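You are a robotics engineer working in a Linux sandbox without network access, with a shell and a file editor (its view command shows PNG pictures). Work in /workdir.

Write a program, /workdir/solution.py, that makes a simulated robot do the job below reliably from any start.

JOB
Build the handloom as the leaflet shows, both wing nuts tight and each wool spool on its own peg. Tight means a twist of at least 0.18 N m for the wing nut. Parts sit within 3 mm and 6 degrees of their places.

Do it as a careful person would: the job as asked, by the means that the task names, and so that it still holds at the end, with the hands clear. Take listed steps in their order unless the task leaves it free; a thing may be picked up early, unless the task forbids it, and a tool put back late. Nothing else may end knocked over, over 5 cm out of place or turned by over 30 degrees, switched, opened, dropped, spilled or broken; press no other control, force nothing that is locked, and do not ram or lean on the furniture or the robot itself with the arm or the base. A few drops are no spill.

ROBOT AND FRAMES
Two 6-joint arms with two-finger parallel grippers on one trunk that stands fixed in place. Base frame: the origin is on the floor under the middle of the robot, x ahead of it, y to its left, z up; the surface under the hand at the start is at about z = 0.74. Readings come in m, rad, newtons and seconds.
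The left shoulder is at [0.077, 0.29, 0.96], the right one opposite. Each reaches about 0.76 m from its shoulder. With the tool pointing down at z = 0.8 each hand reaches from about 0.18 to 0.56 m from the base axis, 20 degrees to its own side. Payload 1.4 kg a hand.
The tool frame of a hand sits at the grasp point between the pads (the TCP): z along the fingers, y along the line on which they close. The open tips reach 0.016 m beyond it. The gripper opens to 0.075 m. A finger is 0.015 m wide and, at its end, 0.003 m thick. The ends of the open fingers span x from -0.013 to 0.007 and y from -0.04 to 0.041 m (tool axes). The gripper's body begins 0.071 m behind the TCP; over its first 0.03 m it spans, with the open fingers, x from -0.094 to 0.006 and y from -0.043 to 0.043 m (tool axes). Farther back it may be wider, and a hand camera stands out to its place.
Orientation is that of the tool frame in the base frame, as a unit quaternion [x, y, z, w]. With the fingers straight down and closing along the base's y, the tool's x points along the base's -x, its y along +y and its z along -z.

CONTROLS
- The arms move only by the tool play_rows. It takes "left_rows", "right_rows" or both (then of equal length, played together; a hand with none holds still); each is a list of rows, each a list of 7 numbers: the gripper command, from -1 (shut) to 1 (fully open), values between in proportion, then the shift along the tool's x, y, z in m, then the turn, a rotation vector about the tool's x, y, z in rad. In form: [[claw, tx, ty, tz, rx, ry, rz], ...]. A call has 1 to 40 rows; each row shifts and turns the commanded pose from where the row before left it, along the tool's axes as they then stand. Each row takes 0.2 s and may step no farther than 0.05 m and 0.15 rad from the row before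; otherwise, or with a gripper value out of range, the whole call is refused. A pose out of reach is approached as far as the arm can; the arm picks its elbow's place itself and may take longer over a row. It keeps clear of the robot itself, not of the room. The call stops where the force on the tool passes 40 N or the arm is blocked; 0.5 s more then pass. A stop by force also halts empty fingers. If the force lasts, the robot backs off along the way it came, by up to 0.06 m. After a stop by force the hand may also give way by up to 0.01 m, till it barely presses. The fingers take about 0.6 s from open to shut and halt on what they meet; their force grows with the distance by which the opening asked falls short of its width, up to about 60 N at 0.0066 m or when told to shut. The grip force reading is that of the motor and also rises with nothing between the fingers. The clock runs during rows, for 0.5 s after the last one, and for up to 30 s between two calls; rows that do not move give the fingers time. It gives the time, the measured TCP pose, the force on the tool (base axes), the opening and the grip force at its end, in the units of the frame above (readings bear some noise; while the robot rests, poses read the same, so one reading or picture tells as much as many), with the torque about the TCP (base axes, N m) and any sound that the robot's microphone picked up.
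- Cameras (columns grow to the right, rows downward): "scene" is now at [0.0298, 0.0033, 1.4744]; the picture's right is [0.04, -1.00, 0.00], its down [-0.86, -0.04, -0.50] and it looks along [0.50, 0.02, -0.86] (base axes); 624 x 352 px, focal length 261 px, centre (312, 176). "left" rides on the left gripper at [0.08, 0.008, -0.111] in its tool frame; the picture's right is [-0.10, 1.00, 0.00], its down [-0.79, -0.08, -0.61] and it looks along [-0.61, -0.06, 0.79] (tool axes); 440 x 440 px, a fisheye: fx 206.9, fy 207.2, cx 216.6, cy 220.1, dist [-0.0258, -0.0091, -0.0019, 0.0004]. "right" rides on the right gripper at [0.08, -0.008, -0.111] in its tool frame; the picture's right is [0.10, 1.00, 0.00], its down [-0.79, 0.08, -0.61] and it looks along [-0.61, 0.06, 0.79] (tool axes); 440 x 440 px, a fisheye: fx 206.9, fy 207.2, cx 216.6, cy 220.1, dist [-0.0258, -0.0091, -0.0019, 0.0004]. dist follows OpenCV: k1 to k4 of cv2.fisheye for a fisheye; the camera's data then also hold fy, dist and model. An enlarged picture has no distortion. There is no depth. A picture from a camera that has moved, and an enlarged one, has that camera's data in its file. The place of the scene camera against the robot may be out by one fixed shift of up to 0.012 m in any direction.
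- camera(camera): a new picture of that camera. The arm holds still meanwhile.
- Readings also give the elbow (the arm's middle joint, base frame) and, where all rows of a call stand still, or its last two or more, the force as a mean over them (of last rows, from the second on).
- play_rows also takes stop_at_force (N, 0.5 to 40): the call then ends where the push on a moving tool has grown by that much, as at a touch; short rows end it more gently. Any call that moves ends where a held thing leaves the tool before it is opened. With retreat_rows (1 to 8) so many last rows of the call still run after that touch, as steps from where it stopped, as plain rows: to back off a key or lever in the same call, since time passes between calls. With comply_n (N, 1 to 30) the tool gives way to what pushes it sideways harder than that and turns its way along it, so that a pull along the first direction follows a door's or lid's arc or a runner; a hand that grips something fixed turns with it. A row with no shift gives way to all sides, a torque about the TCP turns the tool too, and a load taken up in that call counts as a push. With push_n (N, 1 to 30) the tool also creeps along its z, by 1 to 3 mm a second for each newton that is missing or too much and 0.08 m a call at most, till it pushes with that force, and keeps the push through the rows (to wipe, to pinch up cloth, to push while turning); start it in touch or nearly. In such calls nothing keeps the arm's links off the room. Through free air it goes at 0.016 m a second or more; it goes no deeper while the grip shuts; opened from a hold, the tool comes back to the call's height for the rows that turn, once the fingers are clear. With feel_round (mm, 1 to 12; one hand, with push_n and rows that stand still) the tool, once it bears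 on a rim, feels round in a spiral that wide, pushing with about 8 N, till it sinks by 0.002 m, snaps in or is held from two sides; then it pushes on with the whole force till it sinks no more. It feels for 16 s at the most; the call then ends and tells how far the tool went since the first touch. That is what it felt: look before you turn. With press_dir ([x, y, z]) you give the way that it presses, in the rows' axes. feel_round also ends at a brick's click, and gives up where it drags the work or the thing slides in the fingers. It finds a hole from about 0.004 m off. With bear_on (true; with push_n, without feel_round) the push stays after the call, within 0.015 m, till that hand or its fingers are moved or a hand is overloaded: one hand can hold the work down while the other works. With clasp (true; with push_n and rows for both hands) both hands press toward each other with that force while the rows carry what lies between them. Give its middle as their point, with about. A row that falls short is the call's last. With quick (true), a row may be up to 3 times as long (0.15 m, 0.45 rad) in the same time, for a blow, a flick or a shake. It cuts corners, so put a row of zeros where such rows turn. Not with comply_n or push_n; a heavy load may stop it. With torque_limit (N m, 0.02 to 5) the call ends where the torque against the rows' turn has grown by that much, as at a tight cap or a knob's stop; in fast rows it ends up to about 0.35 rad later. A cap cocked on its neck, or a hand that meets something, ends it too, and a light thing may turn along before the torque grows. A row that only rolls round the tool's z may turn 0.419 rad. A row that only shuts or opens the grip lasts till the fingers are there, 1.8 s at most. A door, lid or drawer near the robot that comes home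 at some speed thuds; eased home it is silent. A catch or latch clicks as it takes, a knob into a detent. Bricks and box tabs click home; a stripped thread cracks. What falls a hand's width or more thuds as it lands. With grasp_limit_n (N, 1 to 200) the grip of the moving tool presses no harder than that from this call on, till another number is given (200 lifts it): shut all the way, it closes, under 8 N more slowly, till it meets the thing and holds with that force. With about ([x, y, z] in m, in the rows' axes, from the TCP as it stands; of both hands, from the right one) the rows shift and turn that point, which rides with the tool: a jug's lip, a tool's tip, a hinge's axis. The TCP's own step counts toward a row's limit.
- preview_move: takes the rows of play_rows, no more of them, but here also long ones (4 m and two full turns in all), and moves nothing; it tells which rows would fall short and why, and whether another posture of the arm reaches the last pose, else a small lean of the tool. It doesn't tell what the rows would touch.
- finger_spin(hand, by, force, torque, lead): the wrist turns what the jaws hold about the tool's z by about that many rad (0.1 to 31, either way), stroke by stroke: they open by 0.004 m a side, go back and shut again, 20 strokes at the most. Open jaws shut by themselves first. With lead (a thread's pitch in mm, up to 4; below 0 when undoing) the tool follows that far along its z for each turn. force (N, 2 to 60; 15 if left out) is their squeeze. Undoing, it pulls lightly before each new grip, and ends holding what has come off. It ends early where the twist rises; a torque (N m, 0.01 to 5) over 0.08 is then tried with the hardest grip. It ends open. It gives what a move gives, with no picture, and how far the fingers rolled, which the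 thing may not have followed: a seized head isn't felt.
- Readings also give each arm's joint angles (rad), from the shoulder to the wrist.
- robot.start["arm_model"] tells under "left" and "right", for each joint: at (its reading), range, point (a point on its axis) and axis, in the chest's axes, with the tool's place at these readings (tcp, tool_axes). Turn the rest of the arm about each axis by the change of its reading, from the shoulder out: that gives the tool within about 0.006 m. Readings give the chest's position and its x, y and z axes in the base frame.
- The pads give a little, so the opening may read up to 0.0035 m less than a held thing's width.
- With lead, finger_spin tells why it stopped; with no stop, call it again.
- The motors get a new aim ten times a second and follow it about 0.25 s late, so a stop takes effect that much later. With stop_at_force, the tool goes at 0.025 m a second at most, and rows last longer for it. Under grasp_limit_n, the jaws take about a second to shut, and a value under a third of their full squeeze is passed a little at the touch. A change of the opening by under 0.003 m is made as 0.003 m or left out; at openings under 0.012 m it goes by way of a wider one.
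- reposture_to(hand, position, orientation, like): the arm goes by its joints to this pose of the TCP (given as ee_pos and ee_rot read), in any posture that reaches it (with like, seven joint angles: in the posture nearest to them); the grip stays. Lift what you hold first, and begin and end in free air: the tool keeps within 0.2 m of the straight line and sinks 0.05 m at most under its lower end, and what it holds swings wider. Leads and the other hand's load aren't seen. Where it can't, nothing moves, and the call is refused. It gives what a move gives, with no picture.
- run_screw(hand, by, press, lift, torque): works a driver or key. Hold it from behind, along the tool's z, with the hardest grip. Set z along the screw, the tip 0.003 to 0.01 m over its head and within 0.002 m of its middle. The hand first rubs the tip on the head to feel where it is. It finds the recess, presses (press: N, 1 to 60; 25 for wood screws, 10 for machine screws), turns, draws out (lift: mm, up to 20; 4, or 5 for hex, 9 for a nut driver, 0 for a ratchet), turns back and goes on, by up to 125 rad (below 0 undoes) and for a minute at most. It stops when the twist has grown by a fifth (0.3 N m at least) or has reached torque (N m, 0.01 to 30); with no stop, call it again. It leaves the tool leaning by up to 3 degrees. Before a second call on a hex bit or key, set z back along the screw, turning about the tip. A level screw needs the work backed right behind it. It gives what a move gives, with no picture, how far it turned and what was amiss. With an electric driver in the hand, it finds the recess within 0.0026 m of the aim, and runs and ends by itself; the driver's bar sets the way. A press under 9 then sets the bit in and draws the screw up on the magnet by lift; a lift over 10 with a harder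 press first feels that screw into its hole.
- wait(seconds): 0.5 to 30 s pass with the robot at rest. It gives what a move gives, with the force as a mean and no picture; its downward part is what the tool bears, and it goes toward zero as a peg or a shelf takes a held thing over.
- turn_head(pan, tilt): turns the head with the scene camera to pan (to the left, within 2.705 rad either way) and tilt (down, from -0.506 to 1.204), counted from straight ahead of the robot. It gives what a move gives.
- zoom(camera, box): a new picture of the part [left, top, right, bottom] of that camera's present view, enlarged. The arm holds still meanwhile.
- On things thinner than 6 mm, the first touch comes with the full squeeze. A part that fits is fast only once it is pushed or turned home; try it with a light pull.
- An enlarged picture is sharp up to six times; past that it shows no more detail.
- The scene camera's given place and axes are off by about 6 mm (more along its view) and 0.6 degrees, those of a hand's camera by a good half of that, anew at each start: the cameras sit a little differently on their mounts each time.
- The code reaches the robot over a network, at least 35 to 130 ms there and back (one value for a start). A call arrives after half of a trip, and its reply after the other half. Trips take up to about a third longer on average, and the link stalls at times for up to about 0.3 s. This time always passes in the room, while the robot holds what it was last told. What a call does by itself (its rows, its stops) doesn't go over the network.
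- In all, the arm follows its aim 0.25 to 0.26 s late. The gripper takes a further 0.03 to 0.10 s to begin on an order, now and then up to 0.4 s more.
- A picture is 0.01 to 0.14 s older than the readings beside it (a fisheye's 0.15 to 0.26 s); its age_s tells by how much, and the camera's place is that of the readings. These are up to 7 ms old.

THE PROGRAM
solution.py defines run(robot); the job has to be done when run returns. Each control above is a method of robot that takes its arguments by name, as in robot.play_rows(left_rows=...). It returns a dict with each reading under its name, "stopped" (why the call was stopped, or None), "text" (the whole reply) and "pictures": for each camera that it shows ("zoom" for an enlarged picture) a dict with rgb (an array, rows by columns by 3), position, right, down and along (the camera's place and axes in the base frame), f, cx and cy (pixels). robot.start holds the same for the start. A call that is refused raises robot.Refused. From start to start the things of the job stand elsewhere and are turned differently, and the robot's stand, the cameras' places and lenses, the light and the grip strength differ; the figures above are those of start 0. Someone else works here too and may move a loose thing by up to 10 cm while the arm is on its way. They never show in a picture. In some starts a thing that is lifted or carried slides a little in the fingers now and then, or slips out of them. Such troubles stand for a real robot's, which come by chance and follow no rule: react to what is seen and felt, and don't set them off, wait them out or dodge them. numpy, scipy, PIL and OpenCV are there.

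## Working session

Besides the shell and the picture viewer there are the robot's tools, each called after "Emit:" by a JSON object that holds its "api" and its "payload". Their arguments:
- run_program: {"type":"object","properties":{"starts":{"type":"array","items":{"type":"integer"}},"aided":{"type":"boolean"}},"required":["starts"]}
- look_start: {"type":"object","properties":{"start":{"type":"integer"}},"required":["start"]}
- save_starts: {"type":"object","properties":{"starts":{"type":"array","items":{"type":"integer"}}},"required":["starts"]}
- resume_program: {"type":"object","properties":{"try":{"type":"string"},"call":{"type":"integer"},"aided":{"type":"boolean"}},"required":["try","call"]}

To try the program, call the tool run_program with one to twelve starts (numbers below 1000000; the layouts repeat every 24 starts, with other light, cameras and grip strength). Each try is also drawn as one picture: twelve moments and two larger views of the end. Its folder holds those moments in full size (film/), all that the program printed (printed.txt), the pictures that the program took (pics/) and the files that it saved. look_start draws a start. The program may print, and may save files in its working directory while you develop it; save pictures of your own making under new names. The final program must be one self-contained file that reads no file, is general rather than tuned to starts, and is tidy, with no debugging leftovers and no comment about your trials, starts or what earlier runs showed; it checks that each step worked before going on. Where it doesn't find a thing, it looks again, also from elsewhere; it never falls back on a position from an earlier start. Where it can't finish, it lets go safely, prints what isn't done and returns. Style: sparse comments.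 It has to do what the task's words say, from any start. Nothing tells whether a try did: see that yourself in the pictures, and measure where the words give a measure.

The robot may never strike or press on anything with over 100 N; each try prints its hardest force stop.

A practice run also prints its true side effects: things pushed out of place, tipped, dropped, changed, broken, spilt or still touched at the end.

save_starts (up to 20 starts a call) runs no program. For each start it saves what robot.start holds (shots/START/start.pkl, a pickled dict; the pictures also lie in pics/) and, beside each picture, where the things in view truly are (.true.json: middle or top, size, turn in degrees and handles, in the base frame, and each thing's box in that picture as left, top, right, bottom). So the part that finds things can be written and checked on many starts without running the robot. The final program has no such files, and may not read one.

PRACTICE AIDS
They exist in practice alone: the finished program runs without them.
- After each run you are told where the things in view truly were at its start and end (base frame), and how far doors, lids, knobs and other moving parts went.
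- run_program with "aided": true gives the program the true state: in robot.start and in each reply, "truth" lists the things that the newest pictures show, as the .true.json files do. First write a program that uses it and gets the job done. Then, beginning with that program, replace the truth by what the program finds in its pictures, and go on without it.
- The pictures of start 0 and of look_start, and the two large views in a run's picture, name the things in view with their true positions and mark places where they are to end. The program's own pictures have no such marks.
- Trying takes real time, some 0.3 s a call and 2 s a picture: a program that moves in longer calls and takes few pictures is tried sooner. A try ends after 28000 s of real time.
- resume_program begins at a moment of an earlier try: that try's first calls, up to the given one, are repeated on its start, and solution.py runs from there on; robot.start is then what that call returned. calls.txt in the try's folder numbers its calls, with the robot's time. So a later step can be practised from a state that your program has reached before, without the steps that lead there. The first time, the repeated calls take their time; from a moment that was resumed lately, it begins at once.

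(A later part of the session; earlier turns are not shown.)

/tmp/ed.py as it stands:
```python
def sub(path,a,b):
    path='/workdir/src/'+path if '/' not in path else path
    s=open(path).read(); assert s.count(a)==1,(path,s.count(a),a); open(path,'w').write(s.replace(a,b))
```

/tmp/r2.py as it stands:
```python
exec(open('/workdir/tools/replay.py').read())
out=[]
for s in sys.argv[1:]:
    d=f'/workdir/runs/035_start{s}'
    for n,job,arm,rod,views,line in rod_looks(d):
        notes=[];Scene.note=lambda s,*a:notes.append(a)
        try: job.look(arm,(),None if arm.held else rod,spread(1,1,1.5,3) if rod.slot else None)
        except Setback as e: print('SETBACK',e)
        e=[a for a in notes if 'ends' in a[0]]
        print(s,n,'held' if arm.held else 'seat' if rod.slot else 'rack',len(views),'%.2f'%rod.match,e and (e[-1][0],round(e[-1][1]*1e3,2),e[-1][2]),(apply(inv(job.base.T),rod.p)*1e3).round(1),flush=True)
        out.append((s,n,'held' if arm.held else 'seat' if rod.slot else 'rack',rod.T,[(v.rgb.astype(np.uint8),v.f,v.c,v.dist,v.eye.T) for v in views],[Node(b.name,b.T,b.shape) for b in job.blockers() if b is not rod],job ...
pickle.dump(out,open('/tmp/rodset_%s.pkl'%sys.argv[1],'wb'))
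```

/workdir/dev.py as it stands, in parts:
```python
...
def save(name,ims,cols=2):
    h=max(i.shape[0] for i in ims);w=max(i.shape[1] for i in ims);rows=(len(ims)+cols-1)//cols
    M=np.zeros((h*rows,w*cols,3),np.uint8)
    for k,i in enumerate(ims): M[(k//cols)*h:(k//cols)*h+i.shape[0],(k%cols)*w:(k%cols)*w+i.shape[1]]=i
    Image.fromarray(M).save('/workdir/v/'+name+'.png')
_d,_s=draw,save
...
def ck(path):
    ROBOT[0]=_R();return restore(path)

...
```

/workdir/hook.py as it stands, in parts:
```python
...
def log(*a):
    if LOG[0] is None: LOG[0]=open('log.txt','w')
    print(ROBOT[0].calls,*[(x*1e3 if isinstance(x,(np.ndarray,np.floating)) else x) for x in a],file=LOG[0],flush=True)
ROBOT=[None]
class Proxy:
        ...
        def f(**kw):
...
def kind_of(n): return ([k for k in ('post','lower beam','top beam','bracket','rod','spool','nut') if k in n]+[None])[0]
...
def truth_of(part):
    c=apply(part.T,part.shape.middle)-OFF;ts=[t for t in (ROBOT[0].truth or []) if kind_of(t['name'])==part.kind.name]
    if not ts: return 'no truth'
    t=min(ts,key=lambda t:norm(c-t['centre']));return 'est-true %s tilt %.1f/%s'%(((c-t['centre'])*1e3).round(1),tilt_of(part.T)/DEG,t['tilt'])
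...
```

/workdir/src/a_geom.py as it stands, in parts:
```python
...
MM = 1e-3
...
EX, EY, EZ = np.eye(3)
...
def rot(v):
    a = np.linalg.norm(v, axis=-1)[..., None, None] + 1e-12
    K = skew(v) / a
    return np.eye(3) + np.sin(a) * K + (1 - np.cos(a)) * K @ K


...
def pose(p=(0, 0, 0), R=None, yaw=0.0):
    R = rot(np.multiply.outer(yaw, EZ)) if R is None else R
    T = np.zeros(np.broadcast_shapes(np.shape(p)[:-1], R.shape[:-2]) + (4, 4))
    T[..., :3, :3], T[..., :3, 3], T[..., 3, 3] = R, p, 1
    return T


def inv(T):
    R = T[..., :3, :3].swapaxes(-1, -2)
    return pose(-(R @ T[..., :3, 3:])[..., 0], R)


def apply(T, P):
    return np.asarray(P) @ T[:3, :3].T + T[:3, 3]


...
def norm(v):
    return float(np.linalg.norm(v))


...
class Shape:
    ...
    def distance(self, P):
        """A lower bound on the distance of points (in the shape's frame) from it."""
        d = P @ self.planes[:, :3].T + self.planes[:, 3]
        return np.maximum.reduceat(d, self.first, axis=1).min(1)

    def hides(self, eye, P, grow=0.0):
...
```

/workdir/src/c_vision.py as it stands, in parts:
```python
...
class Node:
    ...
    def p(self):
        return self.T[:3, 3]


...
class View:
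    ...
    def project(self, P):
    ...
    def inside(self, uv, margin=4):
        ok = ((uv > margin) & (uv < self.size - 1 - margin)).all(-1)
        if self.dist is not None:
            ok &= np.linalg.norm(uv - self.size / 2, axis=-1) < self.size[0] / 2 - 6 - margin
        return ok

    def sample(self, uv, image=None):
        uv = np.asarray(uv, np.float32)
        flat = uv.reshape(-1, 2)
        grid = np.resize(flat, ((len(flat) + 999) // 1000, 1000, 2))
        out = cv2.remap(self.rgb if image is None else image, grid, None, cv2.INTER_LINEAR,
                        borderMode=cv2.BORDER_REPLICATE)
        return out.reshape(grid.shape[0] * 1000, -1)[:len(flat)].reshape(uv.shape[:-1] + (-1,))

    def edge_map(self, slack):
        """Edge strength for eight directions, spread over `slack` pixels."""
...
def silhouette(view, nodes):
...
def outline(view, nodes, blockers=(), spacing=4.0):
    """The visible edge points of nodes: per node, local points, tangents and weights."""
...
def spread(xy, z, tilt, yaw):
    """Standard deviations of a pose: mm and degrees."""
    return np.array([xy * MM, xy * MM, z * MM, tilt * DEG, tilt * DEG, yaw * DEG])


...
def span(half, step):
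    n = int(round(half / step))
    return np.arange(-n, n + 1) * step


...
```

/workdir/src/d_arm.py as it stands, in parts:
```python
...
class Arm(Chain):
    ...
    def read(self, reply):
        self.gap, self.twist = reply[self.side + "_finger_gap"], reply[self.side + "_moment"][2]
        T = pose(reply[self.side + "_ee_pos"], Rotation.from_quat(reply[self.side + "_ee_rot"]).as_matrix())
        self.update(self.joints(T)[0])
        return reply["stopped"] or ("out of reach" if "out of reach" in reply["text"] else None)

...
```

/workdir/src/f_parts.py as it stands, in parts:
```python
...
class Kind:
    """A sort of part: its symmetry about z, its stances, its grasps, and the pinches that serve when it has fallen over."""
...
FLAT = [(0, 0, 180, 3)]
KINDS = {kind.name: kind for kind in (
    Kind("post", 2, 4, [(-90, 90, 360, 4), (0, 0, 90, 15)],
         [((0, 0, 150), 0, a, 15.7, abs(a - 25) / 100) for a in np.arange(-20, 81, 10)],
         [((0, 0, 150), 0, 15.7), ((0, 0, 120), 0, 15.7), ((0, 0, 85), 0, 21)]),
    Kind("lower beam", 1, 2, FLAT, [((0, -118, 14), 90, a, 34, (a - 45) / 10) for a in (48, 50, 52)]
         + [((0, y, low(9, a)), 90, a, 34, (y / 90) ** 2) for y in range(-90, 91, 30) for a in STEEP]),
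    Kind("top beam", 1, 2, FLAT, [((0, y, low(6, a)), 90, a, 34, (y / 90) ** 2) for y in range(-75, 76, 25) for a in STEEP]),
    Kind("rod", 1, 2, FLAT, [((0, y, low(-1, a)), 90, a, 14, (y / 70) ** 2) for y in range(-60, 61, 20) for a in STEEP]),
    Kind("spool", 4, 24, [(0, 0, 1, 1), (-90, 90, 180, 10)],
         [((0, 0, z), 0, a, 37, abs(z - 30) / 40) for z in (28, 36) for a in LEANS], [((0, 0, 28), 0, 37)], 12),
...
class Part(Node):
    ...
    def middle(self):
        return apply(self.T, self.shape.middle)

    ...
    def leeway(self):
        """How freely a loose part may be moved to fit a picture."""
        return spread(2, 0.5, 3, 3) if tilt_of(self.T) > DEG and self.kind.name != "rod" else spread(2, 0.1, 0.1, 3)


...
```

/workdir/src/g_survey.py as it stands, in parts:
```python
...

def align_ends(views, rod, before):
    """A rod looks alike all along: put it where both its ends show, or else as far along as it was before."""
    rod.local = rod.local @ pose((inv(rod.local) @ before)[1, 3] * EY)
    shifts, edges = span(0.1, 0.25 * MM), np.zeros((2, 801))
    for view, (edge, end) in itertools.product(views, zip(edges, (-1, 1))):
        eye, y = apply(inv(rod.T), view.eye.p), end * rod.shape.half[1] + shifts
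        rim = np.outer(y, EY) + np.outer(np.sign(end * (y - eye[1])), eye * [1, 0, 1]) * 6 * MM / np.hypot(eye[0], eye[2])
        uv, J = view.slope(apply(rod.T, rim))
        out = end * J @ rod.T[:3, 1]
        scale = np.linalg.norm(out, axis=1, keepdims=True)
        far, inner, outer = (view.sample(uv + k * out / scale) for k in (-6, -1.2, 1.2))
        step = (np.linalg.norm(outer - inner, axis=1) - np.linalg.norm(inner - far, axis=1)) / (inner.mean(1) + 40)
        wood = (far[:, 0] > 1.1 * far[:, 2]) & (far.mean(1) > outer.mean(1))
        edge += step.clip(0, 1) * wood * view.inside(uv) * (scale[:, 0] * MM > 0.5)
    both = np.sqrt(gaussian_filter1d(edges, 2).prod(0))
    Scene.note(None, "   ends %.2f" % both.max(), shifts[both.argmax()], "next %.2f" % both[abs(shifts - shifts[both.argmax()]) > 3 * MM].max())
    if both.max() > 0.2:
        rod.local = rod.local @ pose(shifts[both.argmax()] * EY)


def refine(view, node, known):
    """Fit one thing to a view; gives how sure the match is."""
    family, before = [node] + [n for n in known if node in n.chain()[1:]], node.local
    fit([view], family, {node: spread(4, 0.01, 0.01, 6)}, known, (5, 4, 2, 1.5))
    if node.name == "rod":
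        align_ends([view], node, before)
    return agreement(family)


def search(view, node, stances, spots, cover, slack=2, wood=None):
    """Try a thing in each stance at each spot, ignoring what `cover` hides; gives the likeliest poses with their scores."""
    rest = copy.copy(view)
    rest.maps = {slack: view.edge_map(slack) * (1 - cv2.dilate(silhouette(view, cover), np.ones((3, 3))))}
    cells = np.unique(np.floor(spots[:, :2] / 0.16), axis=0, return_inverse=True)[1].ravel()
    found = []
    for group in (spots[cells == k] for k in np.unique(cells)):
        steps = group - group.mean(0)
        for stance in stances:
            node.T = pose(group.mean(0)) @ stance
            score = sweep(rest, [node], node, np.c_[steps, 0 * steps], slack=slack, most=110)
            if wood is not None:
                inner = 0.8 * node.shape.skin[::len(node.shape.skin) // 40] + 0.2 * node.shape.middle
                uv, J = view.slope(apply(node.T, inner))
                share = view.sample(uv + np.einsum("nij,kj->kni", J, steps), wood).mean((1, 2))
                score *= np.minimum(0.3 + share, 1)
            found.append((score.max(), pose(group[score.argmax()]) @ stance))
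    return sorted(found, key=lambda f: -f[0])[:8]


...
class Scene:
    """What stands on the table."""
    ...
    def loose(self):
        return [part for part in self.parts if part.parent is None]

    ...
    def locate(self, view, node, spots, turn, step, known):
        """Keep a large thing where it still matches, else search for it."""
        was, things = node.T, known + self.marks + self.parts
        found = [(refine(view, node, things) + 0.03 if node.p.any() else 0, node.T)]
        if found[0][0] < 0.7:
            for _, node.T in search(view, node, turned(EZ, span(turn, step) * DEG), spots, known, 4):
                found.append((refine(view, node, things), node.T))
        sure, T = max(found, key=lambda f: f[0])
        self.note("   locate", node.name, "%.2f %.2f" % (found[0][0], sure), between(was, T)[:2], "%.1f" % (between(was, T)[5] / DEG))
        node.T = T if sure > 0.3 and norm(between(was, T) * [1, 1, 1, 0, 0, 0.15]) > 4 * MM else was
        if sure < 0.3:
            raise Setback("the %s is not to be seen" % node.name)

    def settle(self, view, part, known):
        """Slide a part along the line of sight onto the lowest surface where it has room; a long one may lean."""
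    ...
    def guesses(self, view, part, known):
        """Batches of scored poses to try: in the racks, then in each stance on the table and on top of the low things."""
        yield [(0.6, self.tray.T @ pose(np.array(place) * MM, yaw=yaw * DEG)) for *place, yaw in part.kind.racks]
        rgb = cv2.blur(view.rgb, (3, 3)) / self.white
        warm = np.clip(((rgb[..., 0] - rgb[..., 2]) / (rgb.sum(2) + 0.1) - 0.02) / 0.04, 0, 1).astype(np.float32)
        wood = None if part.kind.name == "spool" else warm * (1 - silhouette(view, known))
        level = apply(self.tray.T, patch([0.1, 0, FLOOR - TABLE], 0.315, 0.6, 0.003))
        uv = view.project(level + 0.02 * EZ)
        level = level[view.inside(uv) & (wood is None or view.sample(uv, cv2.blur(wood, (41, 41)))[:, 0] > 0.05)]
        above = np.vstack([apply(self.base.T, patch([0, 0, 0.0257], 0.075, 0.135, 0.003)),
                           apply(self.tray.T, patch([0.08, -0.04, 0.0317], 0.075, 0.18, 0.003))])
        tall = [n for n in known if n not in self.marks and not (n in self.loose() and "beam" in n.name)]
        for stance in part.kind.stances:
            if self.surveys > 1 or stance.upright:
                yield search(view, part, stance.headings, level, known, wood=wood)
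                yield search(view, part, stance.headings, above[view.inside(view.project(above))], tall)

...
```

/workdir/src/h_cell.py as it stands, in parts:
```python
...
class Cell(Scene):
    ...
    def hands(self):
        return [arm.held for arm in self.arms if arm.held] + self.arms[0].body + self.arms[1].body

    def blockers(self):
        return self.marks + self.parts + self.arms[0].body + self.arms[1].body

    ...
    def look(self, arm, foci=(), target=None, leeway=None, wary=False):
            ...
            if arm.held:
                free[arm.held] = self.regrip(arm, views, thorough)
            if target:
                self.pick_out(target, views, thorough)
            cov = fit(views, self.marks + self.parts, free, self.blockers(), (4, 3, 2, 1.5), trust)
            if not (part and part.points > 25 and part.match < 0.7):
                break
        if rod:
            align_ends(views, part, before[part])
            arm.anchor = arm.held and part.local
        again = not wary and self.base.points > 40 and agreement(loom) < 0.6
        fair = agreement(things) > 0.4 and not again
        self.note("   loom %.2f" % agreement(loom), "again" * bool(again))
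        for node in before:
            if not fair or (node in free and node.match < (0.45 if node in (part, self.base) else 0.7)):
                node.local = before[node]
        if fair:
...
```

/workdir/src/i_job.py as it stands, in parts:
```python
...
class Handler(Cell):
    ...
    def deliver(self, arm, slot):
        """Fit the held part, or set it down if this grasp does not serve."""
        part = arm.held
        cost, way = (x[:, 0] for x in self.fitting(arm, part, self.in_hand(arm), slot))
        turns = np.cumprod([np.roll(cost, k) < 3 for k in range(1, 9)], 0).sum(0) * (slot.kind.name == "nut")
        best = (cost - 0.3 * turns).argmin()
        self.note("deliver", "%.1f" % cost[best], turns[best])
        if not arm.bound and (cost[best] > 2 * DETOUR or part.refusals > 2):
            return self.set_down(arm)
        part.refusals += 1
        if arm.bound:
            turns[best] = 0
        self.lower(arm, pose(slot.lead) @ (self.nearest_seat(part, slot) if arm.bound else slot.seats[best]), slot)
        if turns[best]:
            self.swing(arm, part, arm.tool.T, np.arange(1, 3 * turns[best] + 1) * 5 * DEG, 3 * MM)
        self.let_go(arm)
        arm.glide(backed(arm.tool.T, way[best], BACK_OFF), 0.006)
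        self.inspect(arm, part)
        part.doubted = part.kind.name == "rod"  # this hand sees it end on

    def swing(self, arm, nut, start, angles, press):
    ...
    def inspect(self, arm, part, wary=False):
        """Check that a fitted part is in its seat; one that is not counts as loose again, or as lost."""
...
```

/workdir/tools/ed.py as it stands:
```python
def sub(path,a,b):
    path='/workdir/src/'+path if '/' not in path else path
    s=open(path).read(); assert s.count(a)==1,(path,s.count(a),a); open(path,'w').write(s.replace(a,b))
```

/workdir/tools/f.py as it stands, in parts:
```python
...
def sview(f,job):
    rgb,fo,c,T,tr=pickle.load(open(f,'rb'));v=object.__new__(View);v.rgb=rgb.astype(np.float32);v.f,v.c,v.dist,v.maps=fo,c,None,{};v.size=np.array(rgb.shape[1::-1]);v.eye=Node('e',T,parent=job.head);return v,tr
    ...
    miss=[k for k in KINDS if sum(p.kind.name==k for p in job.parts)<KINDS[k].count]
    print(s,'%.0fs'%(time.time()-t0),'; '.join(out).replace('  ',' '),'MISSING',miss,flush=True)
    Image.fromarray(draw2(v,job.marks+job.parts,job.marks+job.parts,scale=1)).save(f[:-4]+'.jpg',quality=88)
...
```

View /workdir/v/a.png

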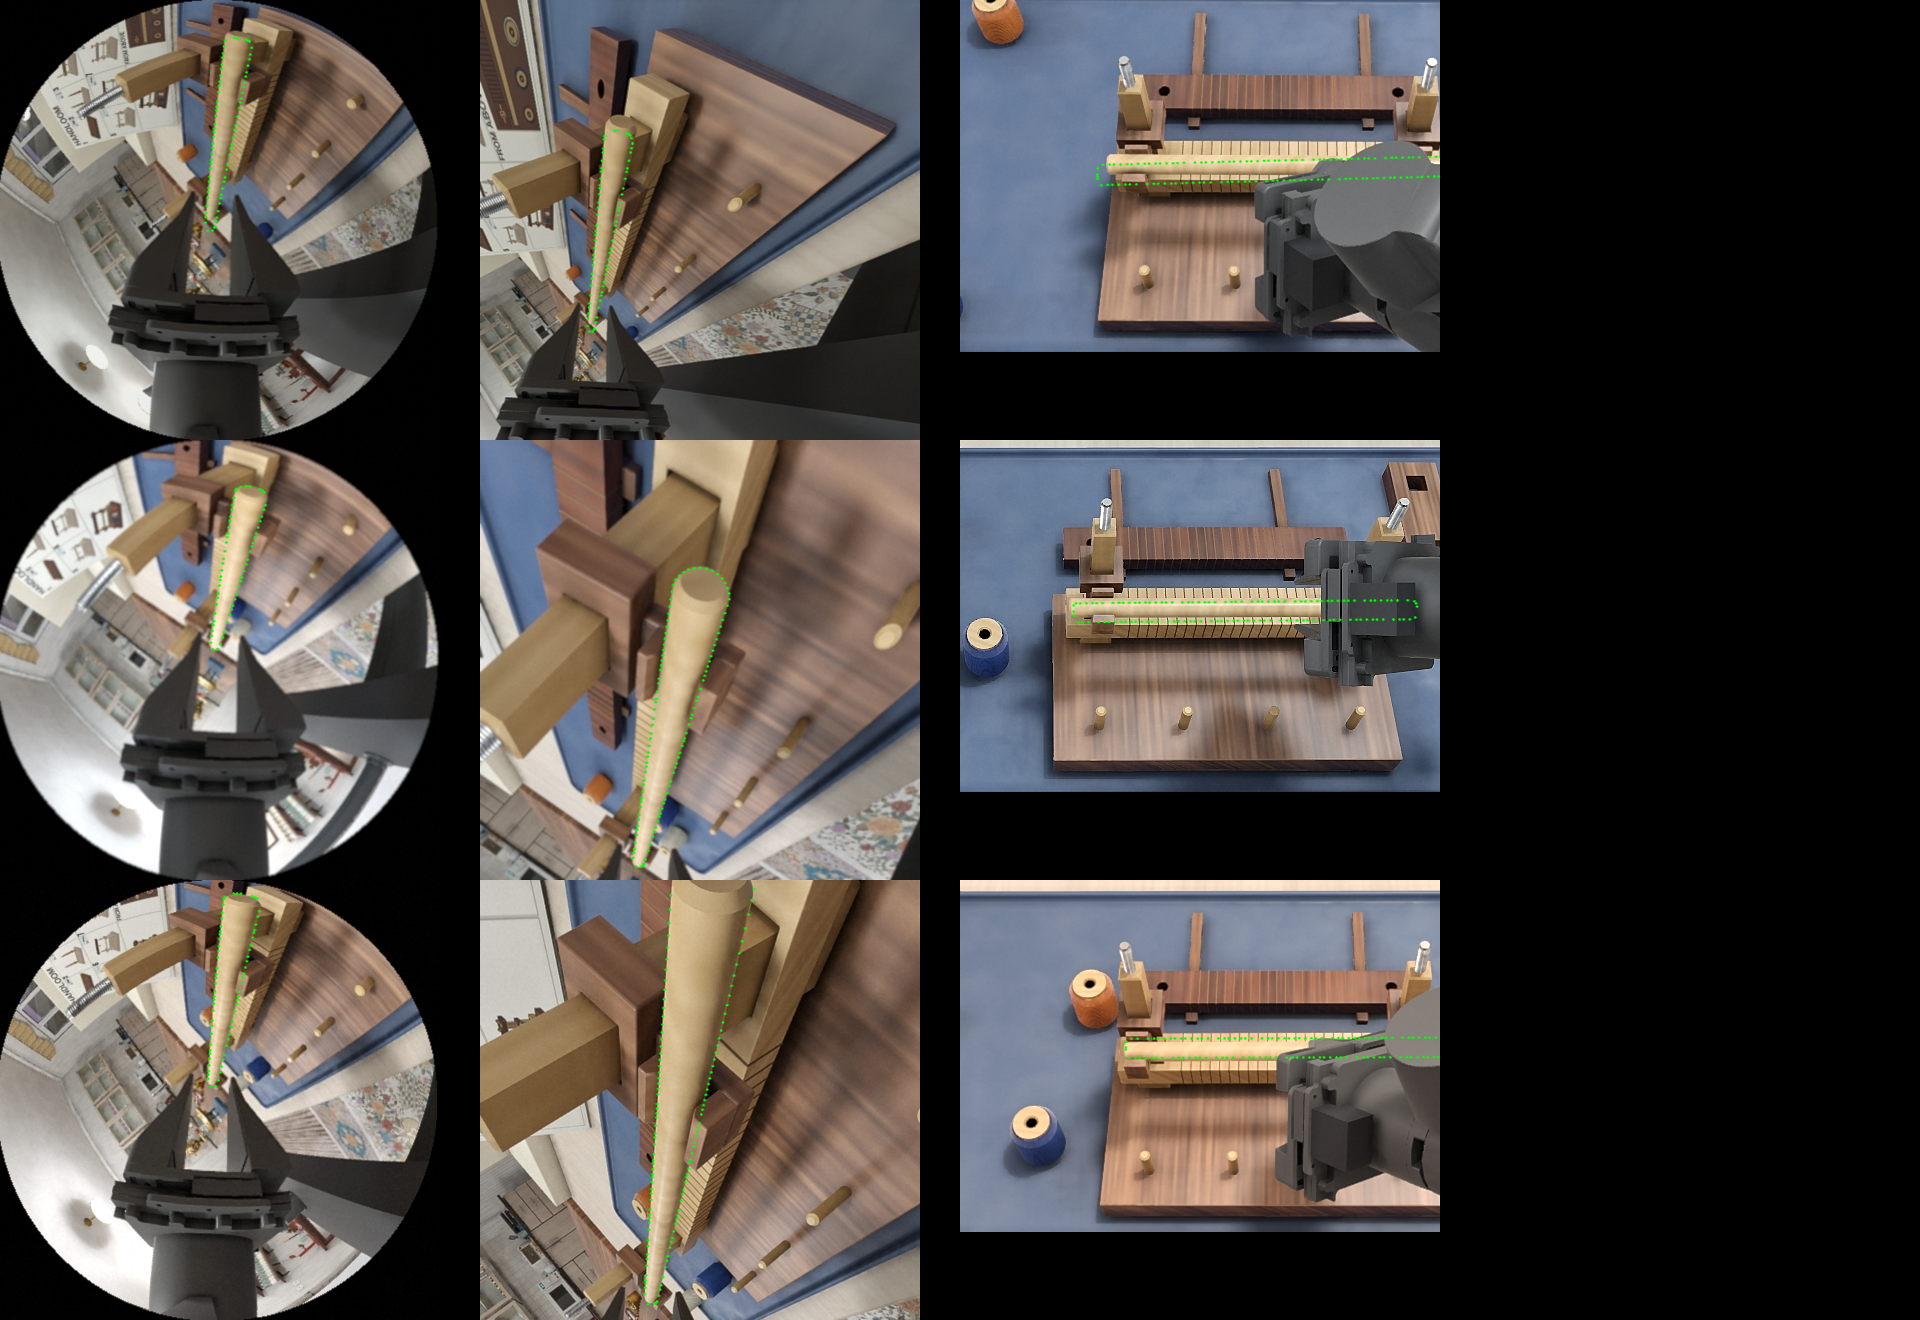

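```bash
cd /workdir; python3 - <<'E'
exec(open('/tmp/ed.py').read())
s=open('src/g_survey.py').read()
a=s.index("def align_ends");b=s.index("def refine")
s=s[:a]+'''def end_signs(view, rod, y, blockers):
    """For each of some places along a rod, which run outward, how plainly the view shows it ending there."""
    def mean(x, first, last):
        return np.mean([np.roll(x, -k) for k in range(first, last)], 0)

    eye = apply(inv(rod.T), view.eye.p)
    away, past = np.hypot(eye[0], eye[2]), (y - eye[1]) * np.sign(y[-1])
    P = apply(rod.T, np.outer(y, EY) + 6 * MM / away * (eye * [1, 0, 1] @ rot(np.outer([-0.5, 0, 0.5], EY)))[:, None])
    uv = view.project(P)
    seen = view.inside(uv[1], 1) & (abs(past) < 1.5 * away)
    for node in blockers:
        there = apply(inv(node.T), view.eye.p)
        if node is not rod and node.shape.distance(there[None]) > node.shape.grow:
            seen &= ~node.shape.hides(there, apply(inv(node.T), P[1]), node.shape.grow)
    shade, body = np.log(view.sample(uv) + 10).mean(0), seen & (abs(y) < 0.12)
    if body.sum() < 20:
        return 0 * y
    off = shade - np.median(shade[body], axis=0)
    like = np.exp(-off.var(1) / 0.0075 - (off.mean(1) / 0.4) ** 4)
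    step = np.tanh(2 * np.linalg.norm(np.roll(shade, -2, 0) - np.roll(shade, 2, 0), axis=1))
    return step * mean(like * seen, -24, -2) * mean((1 - like) * seen, 2, 14) * (mean(seen, -4, 7) == 1) * (past > -0.1 * away)


def align_ends(views, rod, before, blockers):
    """A rod looks alike all along: put it where an end shows, or else as far along as it was before."""
    rod.local = rod.local @ pose((inv(rod.local) @ before)[1, 3] * EY)
    shifts = span(0.22, 0.5 * MM)
    signs = sum(end_signs(view, rod, end * (rod.shape.half[1] + shifts), blockers)[::end] for view in views for end in (-1, 1))
    signs = (gaussian_filter1d(signs, 1.5) - np.minimum(10 * abs(shifts), 0.25)) * (abs(shifts) < 0.11)
    Scene.note(None, "   ends %.2f" % signs.max(), shifts[signs.argmax()])
    if signs.max() > 0.35:
        rod.local = rod.local @ pose(shifts[signs.argmax()] * EY)


'''+s[b:]
s=s.replace("align_ends([view], node, before)","align_ends([view], node, before, known)")
open('src/g_survey.py','w').write(s)
sub('h_cell.py',"align_ends(views, part, before[part])","align_ends(views, part, before[part], self.blockers())")
sub('i_job.py','''        self.inspect(arm, part)
        part.doubted = part.kind.name == "rod"  # this hand sees it end on
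''','''        if part.kind.name != "rod":  # which this hand sees end on
            self.inspect(arm, part)
''')
sub('f_parts.py',"90, a, 14, (y / 70) ** 2)","90, a, 14, (y / 70) ** 2 + max(a, 0) / 40)")
E
grep -h "plan heddle" runs/035*/log.txt | cut -c1-120; ./py /tmp/r2.py 17 14 10 22 2>&1 | cut -c1-120
```

```text
393 plan heddle rod right 0.0 rod [ 502.94 -408.4   760.96] [ 0.    0.   -0.79] [   0.     43.62 -999.05] skew 0 0
313 plan heddle rod right 0.0 rod [ 408.31 -309.06  760.98] [0.   0.   1.18] [   0.    537.3  -843.39] skew 0 0
1331 plan heddle rod left 0.1 rod [337.92   9.21 870.46] [ 0.   20.    1.18] [   0.    537.3  -843.39] skew 0 0
407 plan heddle rod right 0.0 rod [ 500.21 -402.89  760.65] [ 0.    0.   -0.79] [   0.     43.62 -999.05] skew 0 0
1167 plan heddle rod right 0.1 rod [412.57 -73.53 869.86] [0.   0.   0.01] [  -0.   -216.44 -976.3 ] skew 0 0
326 plan heddle rod right 0.0 rod [ 459.82 -263.34  760.98] [0.   0.   1.36] [   0.    642.79 -766.04] skew 0 0
339 plan heddle rod right 0.0 rod [ 461.2  -407.66  760.75] [ 0.    0.   -0.79] [   0.     43.62 -999.05] skew 0 0
403 plan heddle rod right 0.0 rod [ 459.33 -323.05  760.86] [0.   0.   1.36] [   0.    642.79 -766.04] skew 0 0
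428 plan heddle rod right 0.0 rod [ 494.71 -377.46  760.99] [ 0.    0.   -0.79] [   0.     43.62 -999.05] skew 0 0
465 plan heddle rod right 0.0 rod [ 415.12 -353.26  760.96] [ 0.    0.   -0.79] [   0.     43.62 -999.05] skew 0 0
335 plan heddle rod right 0.0 rod [ 467.6  -455.5   760.91] [ 0.    0.   -0.79] [   0.     43.62 -999.05] skew 0 0
372 plan heddle rod right 0.1 rod [ 451.79 -448.75  760.51] [0.   0.   1.36] [   0.    642.79 -766.04] skew 0 0
391 plan heddle rod right 0.0 rod [ 465.88 -359.54  760.83] [ 0.    0.   -0.79] [   0.     43.62 -999.05] skew 0 0
Traceback (most recent call last):
  File "/tmp/r2.py", line 10, in <module>
    print(s,n,'held' if arm.held else 'seat' if rod.slot else 'rack',len(views),'%.2f'%rod.match,e and (e[-1][0],round(e
                                                                                                                        
IndexError: tuple index out of range
```

```bash
cd /workdir; sed -i 's/,e\[-1\]\[2\])/)/' /tmp/r2.py; cat > /tmp/r6.py <<'E'
import sys; sys.argv=['x','036']+sys.argv[1:]
exec(open('/tmp/f.py').read().split("if __name__")[0])
for key in sys.argv[2:]:
    s,kind=key.split(':')
    d=f'/workdir/runs/036_start{s}';f=sorted(glob.glob(d+'/o/*_s.pkl'))[-1]
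    job=ck(d+'/new.pkl');v,tr=sview(f,job);ROBOT[0].truth=tr;Scene.note=lambda s,*a:None
    ok=[(p,min((t for t in tr if kind_of(t['name'])==p.kind.name),key=lambda t:norm(p.middle()-t['centre']),default=None)) for p in job.parts]
    OFF[:2]=np.median([p.middle()-t['centre'] for p,t in ok if t],0)[:2]
    print(key,[(t['centre'],t['yaw'],t['tilt']) for t in tr if kind in t['name']],OFF*1e3)
    if kind=='rod': job.parts=[p for p in job.parts if p.name!='rod']
    part=Part(KINDS[kind],np.eye(4));known=job.hands()+job.marks+job.parts+[job.leaflet]
    for k,batch in enumerate(job.guesses(v,part,known)):
        for score,part.T in batch[:4]:
            a=refine(v,part,known);m0=part.middle()
            if k: job.settle(v,part,known)
            print('  ',k,'%.2f %.2f %.2f %d'%(score,a,refine(v,part,known),part.points),m0*1e3,truth_of(part))
E
./py /tmp/r6.py 12:rod 16:rod 18:rod 20:rod
```

```text
12:rod [([0.399, -0.467, 0.747], -24.0, 112)] [11.05  1.21  0.  ]
   0 0.60 0.12 0.07 131 [ 402.66 -260.34  761.01] est-true [ -7.4 205.8  14. ] tilt 0.0/112
   1 0.54 0.66 0.55 130 [ 411.79 -461.65  753.01] est-true [5.1 0.9 0. ] tilt 0.0/112
   1 0.44 0.66 0.51 130 [ 414.21 -462.89  753.01] est-true [ 7.5 -0.2  0. ] tilt 0.0/112
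   1 0.43 0.53 0.54 130 [ 414.47 -462.31  753.01] est-true [ 7.5 -0.2  0. ] tilt 0.0/112
   1 0.41 0.51 0.46 133 [ 457.05 -482.1   753.01] est-true [ 50.5 -20.2   0. ] tilt 0.0/112
   2 0.88 0.48 0.49 144 [561.06  64.13 778.7 ] est-true [148.3 530.6  35.3] tilt 0.0/112
   2 0.86 0.87 0.86 141 [488.84  97.65 778.7 ] est-true [ 80.  564.2  29.7] tilt 0.0/112
   2 0.75 0.57 0.23 84 [470.29  89.39 778.7 ] est-true [ 78.1 470.1   6.3] tilt 0.0/112
   2 0.70 0.73 0.51 86 [610.48  -1.7  778.7 ] est-true [219.8 464.2   5.7] tilt 0.0/112
16:rod [([0.387, -0.481, 0.747], -26.0, 105)] [11.9  -2.81  0.  ]
   0 0.60 0.12 0.10 131 [ 397.75 -262.42  761.  ] est-true [ -1.1 221.4  14. ] tilt 0.0/105
   1 0.55 0.54 0.60 131 [ 389.6  -476.2   753.01] est-true [-6.2  3.8  0. ] tilt 0.0/105
   1 0.50 0.65 0.67 132 [ 398.73 -481.94  753.01] est-true [ 3.1 -1.8  0. ] tilt 0.0/105
   1 0.46 0.60 0.58 132 [ 386.93 -475.48  753.  ] est-true [-8.7  5.   0. ] tilt 0.0/105
   1 0.44 0.54 0.61 133 [ 398.54 -482.29  753.01] est-true [ 2.6 -2.7  0. ] tilt 0.0/105
   2 0.92 0.84 0.83 142 [488.24  60.5  778.7 ] est-true [ 90.6 544.   29.7] tilt 0.0/105
   2 0.90 0.53 0.54 146 [561.89  80.34 778.71] est-true [160.7 557.2  35.6] tilt 0.2/105
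   2 0.78 0.53 0.52 145 [560.32  80.16 778.71] est-true [160.9 557.2  35.3] tilt 0.0/105
   2 0.74 0.57 0.61 103 [625.65 172.53 778.72] est-true [248.6 662.4   8.2] tilt 3.8/105
18:rod [([0.426, -0.469, 0.765], 0.0, 27)] [-0.41  8.12  0.  ]
   0 0.60 0.40 0.43 136 [ 410.58 -452.71  761.01] est-true [-15.    8.2  -4. ] tilt 0.0/27
   1 0.86 0.92 0.92 137 [ 434.07 -468.68  753.01] est-true [ 1.8 -1.7 -2.8] tilt 0.0/27
   1 0.70 0.86 0.92 137 [ 434.07 -468.65  753.01] est-true [ 1.8 -1.7 -2.8] tilt 0.0/27
   1 0.69 0.75 0.92 137 [ 434.07 -468.67  753.01] est-true [ 1.8 -1.7 -2.8] tilt 0.0/27
   1 0.66 0.90 0.92 137 [ 434.07 -468.67  753.01] est-true [ 1.8 -1.7 -2.8] tilt 0.0/27
   2 0.91 0.61 0.62 140 [ 426.78 -122.49  778.7 ] est-true [  2.3 338.   11.7] tilt 0.0/27
   2 0.79 0.76 0.76 68 [ 550.15 -127.12  778.69] est-true [141.3 329.7  -8.2] tilt 0.0/27
   2 0.77 0.48 0.62 140 [ 426.78 -183.99  778.7 ] est-true [  2.3 337.9  11.7] tilt 0.0/27
   2 0.74 0.72 0.71 73 [ 550.07 -163.12  778.7 ] est-true [141.3 292.5  -8.4] tilt 0.2/27
20:rod [([0.403, -0.266, 0.757], 15.0, 19)] [17.59 -2.85  0.  ]
   0 0.60 0.11 0.16 131 [ 401.46 -311.24  761.02] est-true [-19.1 -40.5   4. ] tilt 0.0/19
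   1 0.95 0.90 0.89 131 [ 419.07 -270.46  753.02] est-true [-2.5  0.  -0.4] tilt 1.5/19
   1 0.78 0.90 0.89 131 [ 418.69 -270.56  753.02] est-true [-2.3  0.1 -0.4] tilt 1.5/19
   1 0.78 0.58 0.58 130 [ 418.03 -267.17  753.02] est-true [-3.1  3.4 -0.2] tilt 1.7/19
   1 0.70 0.77 0.89 131 [ 418.6  -270.59  753.02] est-true [-2.4  0.  -0.4] tilt 1.5/19
   2 0.90 0.52 0.56 145 [566.56   3.34 778.7 ] est-true [142.9 271.2  25.6] tilt 0.2/19
   2 0.87 0.77 0.64 81 [616.17 -21.54 778.7 ] est-true [216.4 246.4  -3.7] tilt 0.1/19
   2 0.84 0.61 0.50 96 [476.04   9.51 778.7 ] est-true [ 72.4 225.5  -3.7] tilt 0.0/19
   2 0.82 0.63 0.41 90 [ 475.01 -106.98  778.7 ] est-true [ 71.5 153.2  -3.7] tilt 0.0/19
```

```bash
cd /workdir; cat > /tmp/r7.py <<'E'
import sys; sys.argv=['x','036']+sys.argv[1:]
exec(open('/tmp/f.py').read().split("if __name__")[0])
ims=[]
for key in sys.argv[2:]:
    s,kind,*i=key.split(':')
    d=f'/workdir/runs/036_start{s}';f=sorted(glob.glob(d+'/o/*_s.pkl'))[-1]
    job=ck(d+'/new.pkl');v,tr=sview(f,job);ROBOT[0].truth=tr;Scene.note=lambda s,*a:None
    extra=[]
    ts=[t for t in tr if kind in t['name']];ts.sort(key=lambda t:-min([norm(p.middle()-t['centre']) for p in job.parts if p.kind.name==kind]+[1]));t=ts[0]
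    print(key,t)
    if kind=='rod':
        job.parts=[p for p in job.parts if p.name!='rod']
        part=Part(KINDS[kind],np.eye(4));known=job.hands()+job.marks+job.parts+[job.leaflet]
        g=job.guesses(v,part,known);next(g);part.T=next(g)[0][1];refine(v,part,known);job.settle(v,part,known);refine(v,part,known);extra=[part]
    u,w=v.project(np.array(t['centre'])).astype(int)
    a=draw2(v,job.parts+extra,job.parts,scale=2,spacing=5)
    ims.append(np.pad(a,((400,400),(400,400),(0,0)))[2*w+400-270:2*w+400+270,2*u+400-190:2*u+400+190])
save('a',ims,5)
E
./py /tmp/r7.py 12:rod 16:rod 4:post 13:post 20:post 4:spool 8:nut 13:nut 2:nut 3:nut
```

```text
12:rod {'name': 'heddle rod', 'centre': [0.399, -0.467, 0.747], 'size': [0.25, 0.014, 0.014], 'yaw': -24.0, 'tilt': 112, 'foot_top_z': [0.738, 0.756]}
16:rod {'name': 'heddle rod', 'centre': [0.387, -0.481, 0.747], 'size': [0.25, 0.014, 0.014], 'yaw': -26.0, 'tilt': 105, 'foot_top_z': [0.738, 0.756]}
4:post {'name': 'loom post', 'centre': [0.682, -0.245, 0.761], 'size': [0.026, 0.026, 0.198], 'yaw': -91.0, 'tilt': 100, 'foot_top_z': [0.731, 0.791]}
13:post {'name': 'loom post', 'centre': [0.534, -0.414, 0.766], 'size': [0.026, 0.026, 0.198], 'yaw': 89.0, 'tilt': 103, 'foot_top_z': [0.731, 0.802]}
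20:post {'name': 'loom post', 'centre': [0.644, -0.086, 0.756], 'size': [0.026, 0.026, 0.198], 'yaw': -173.0, 'tilt': 94, 'foot_top_z': [0.731, 0.781]}
4:spool {'name': 'orange wool spool', 'centre': [0.478, 0.068, 0.782], 'size': [0.037, 0.035, 0.05], 'yaw': 30.0, 'tilt': 58, 'foot_top_z': [0.75, 0.815]}
8:nut {'name': 'wing nut', 'centre': [0.466, -0.131, 0.754], 'size': [0.041, 0.017, 0.02], 'yaw': 30.0, 'tilt': 90, 'foot_top_z': [0.74, 0.768]}
13:nut {'name': 'wing nut', 'centre': [0.669, -0.32, 0.75], 'size': [0.041, 0.017, 0.02], 'yaw': 107.0, 'tilt': 0, 'foot_top_z': [0.74, 0.76]}
2:nut {'name': 'wing nut', 'centre': [0.481, -0.079, 0.766], 'size': [0.041, 0.017, 0.02], 'yaw': 154.0, 'tilt': 123, 'foot_top_z': [0.742, 0.79]}
3:nut {'name': 'wing nut', 'centre': [0.559, -0.225, 0.756], 'size': [0.041, 0.017, 0.02], 'yaw': 159.0, 'tilt': 0, 'foot_top_z': [0.746, 0.766]}
```

View /workdir/v/a.png

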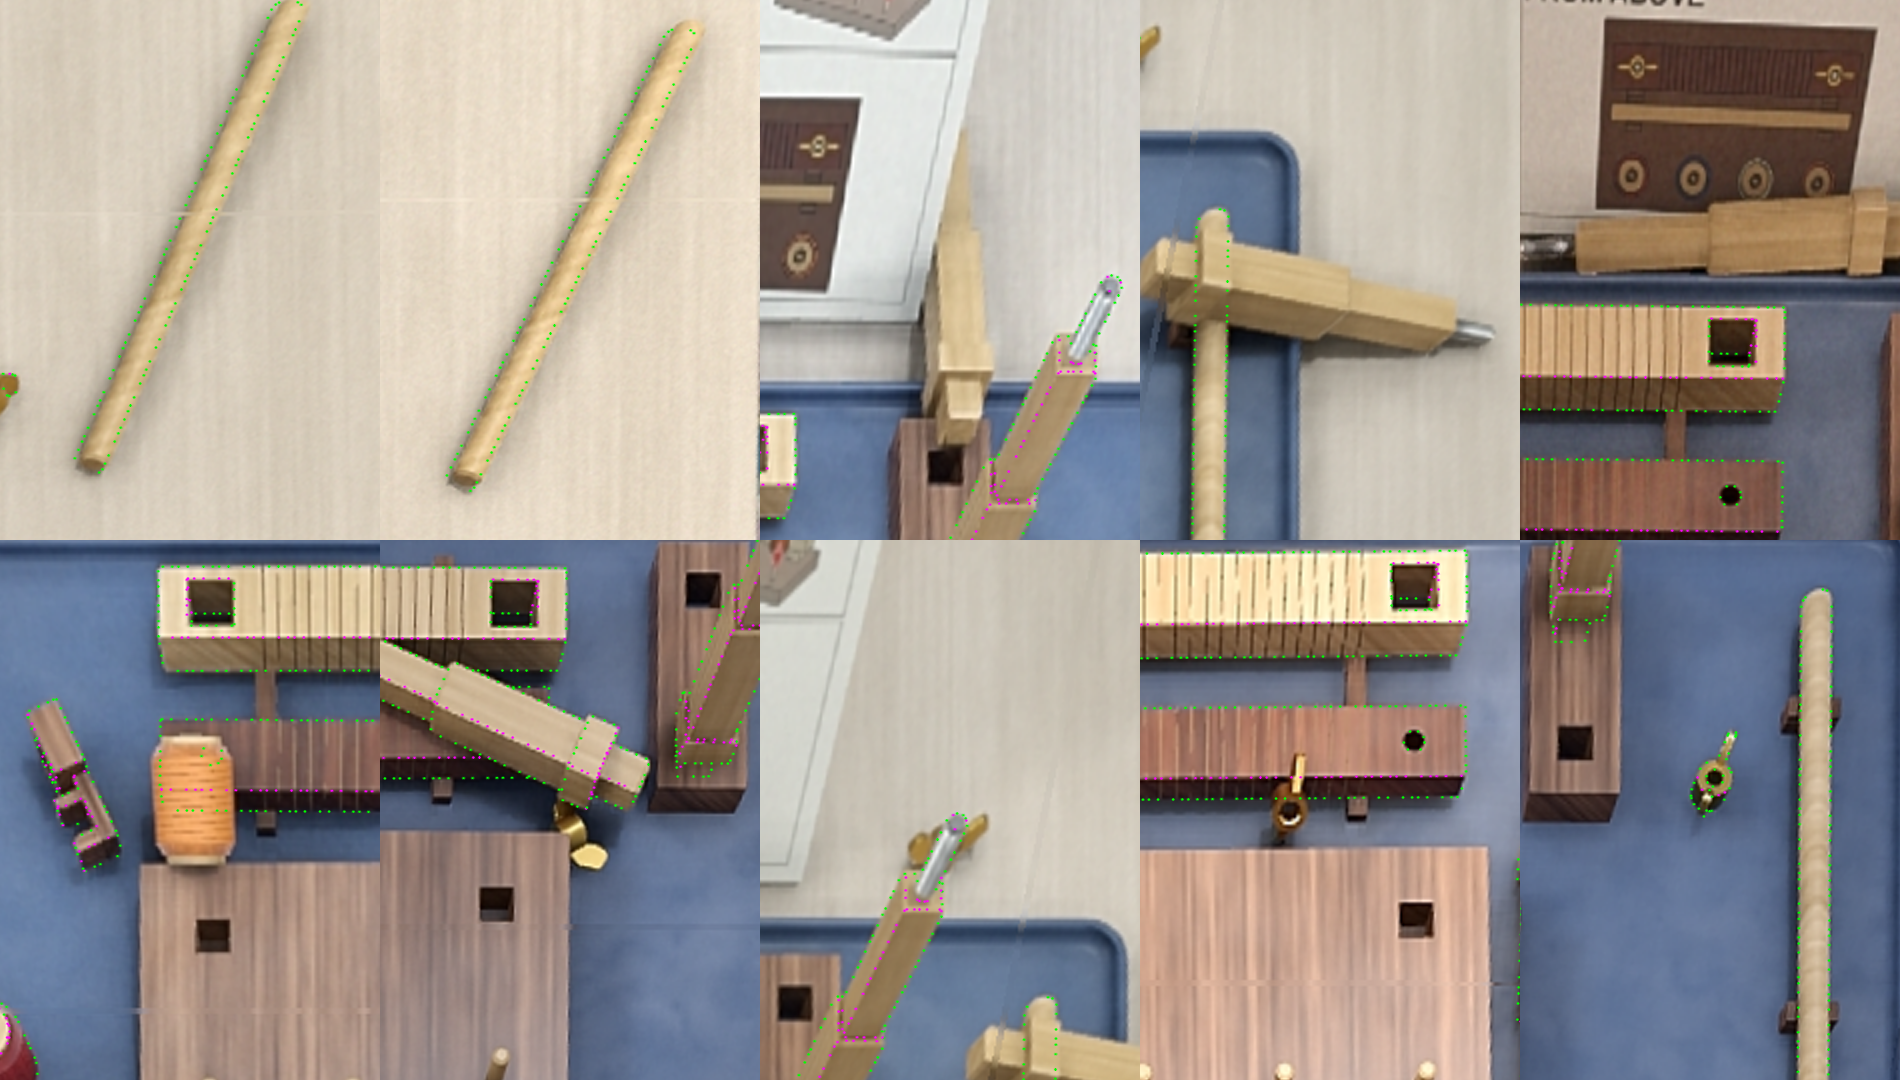

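```bash
cd /workdir; python3 - <<'E'
exec(open('/tmp/ed.py').read())
sub('f_parts.py','Kind("rod", 1, 2, FLAT,','Kind("rod", 1, 2, [(0, 0, 180, 1.5)],')
sub('f_parts.py','[(-90, 90, 360, 4), (0, 0, 90, 15)]','[(-90, 90, 360, 4), (0, 0, 90, 15), (-90, 101, 360, 4), (-90, 79, 360, 4)]')
sub('f_parts.py','[(0, 0, 1, 1), (-90, 90, 180, 10)]','[(0, 0, 1, 1), (-90, 90, 180, 10), (0, 62)]')
sub('f_parts.py','spread(2, 0.5, 3, 3) if','spread(2, 1.5, 3, 3) if')
sub('g_survey.py','''def search(view, node, stances, spots, cover, slack=2, wood=None):
    """Try a thing in each stance at each spot, ignoring what `cover` hides; gives the likeliest poses with their scores."""
    rest = copy.copy(view)
    rest.maps = {slack: view.edge_map(slack) * (1 - cv2.dilate(silhouette(view, cover), np.ones((3, 3))))}
''','''def search(view, node, stances, spots, cover, slack=2, wood=None):
    """Try a thing in each stance at each spot, ignoring the pixels that `cover` marks; gives the likeliest poses, scored."""
    rest = copy.copy(view)
    rest.maps = {slack: view.edge_map(slack) * (1 - cv2.dilate(cover, np.ones((3, 3))))}
''')
sub('g_survey.py',"spots, known, 4):","spots, silhouette(view, known), 4):")
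sub('g_survey.py','''        wood = None if part.kind.name == "spool" else warm * (1 - silhouette(view, known))
''','''        cover = silhouette(view, known)
        wood = None if part.kind.name == "spool" else warm * (1 - cover)
''')
sub('g_survey.py','''        tall = [n for n in known if n not in self.marks and not (n in self.loose() and "beam" in n.name)]
''','''        flat = self.marks + [n for n in self.loose() if "beam" in n.name]
        explained = silhouette(view, [n for n in known if n not in flat])
        for node, P, _, _ in outline(view, flat, known, 1):
            for uv in np.rint(view.project(apply(node.T, P))).astype(int).tolist():
                cv2.circle(explained, uv, 2, 1, -1)
''')
sub('g_survey.py',"level, known, wood=wood)","level, cover, wood=wood)")
sub('g_survey.py',"view.project(above))], tall)","view.project(above))], explained)")
E
for s in 2 3 4 5 7 8 12 13 16 18 20 21; do mv runs/036_start$s/new.pkl runs/036_start$s/new0.pkl; done
cat > /tmp/f2.py <<'E'
s=open('/tmp/f.py').read().replace("Scene.note=lambda s,*a:None","notes=[];Scene.note=lambda s,*a:notes.append(a)").replace("'MISSING',miss,","'MISSING',miss,[a[1:3] for a in notes if 'find' in a[0]],")
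exec(s)
E
(./py /tmp/f2.py 036 2 3 4 5 7 8 > /tmp/o1 2>&1 & ./py /tmp/f2.py 036 12 13 16 18 20 21 > /tmp/o2 2>&1; wait); cat /tmp/o1 /tmp/o2
```

```text
2 134s rod 1.00/133 [ 3.3 -0.2 0. ] tilt 0.0/81; post 0.50/189 [ 1.8 -0.8 -0.1] tilt 91.9/92 MISSING ['nut'] [('post', '0.72'), ('nut', '0.61')]
3 128s rod 1.00/133 [-3.2 -0.1 -0. ] tilt 0.0/9; post 0.40/180 [-2.2 0.1 -0.5] tilt 89.0/89; bracket 0.36/50 [ 1.1 -1.3 -0.1] tilt 90.0/90 MISSING ['nut'] [('post', '0.80'), ('bracket', '0.80'), ('nut', '0.57')]
4 114s rod 0.98/134 [ 0.8 0.2 -0. ] tilt 0.0/63; bracket 0.40/95 [-0.2 -0.9 -0.1] tilt 90.0/90; nut 0.44/38 [ 1.9 -0.9 -1.9] tilt 90.0/90 MISSING ['post', 'spool'] [('post', '0.54'), ('spool', '0.44'), ('bracket', '0.84'), ('nut', '0.67')]
5 7s rod 1.00/131 [-2.  0.4 0. ] tilt 0.0/9; nut 0.64/33 [ 1.1 0.4 -2.8] tilt 127.0/127 MISSING [] [('nut', '0.71')]
7 15s rod 0.97/135 [-11.7  0.7 -0.1] tilt 0.0/9; orange spool 0.66/39 [ 1.7 1.4 -1.9] tilt 90.0/90 MISSING [] [('spool', '0.74')]
8 105s rod 0.94/131 [-4.2 0.5 0. ] tilt 0.0/9; post 0.52/168 [-0.5 0.1 -1.8] tilt 90.1/89 MISSING ['nut'] [('post', '0.74'), ('nut', '0.61')]
12 146s post 0.53/163 [ 3. -2.2 0.5] tilt 90.5/90; nut 0.63/43 [ 6.1 -3.1 -0.3] tilt 127.0/127 MISSING ['rod'] [('post', '0.80'), ('rod', '0.55'), ('nut', '0.77')]
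13 114s rod 0.89/133 [-1.4 0. -0. ] tilt 0.0/27; post 0.31/154 [-0.7 -0.8 -0.4] tilt 102.9/103 MISSING ['nut'] [('post', '0.69'), ('nut', '0.56')]
16 127s post 0.32/156 [-0.7 -1.3 -0.3] tilt 89.0/89; rod 0.53/137 [ 3. -2. -0.] tilt 0.0/105; nut 0.50/35 [-2.1 -0.3 -0.3] tilt 127.0/127 MISSING [] [('post', '0.73'), ('rod', '0.64'), ('nut', '0.80')]
18 69s rod 0.99/129 [ 8.5 -7.8 -12. ] tilt 0.0/27; post 0.44/142 [ 0.7 0.1 -0.2] tilt 90.0/90; cream spool 0.38/51 [ 0.5 0.1 -1.9] tilt 90.0/90; nut 0.50/43 [-0.9 0.6 0.6] tilt 90.0/90 MISSING [] [('post', '0.66'), ('spool', '0.76'), ('nut', '0.65')]
20 86s rod 0.97/130 [-1.2 -1.7 -4. ] tilt 0.0/19; blue spool 0.52/58 [ 1.6 1.2 -1.9] tilt 90.0/90 MISSING ['post'] [('post', '0.51'), ('spool', '0.81')]
21 32s rod 1.00/131 [-2.9 0.5 -0. ] tilt 0.0/9; post 0.93/172 [-1.2 0.8 0.3] tilt 90.9/90; bracket 0.42/87 [-0.2 -0.4 -0.4] tilt 172.4/173; nut 0.47/37 [-2.3 1.4 0.7] tilt 127.0/135 MISSING [] [('post', '0.83'), ('bracket', '0.82'), ('nut', '0.71')]
```

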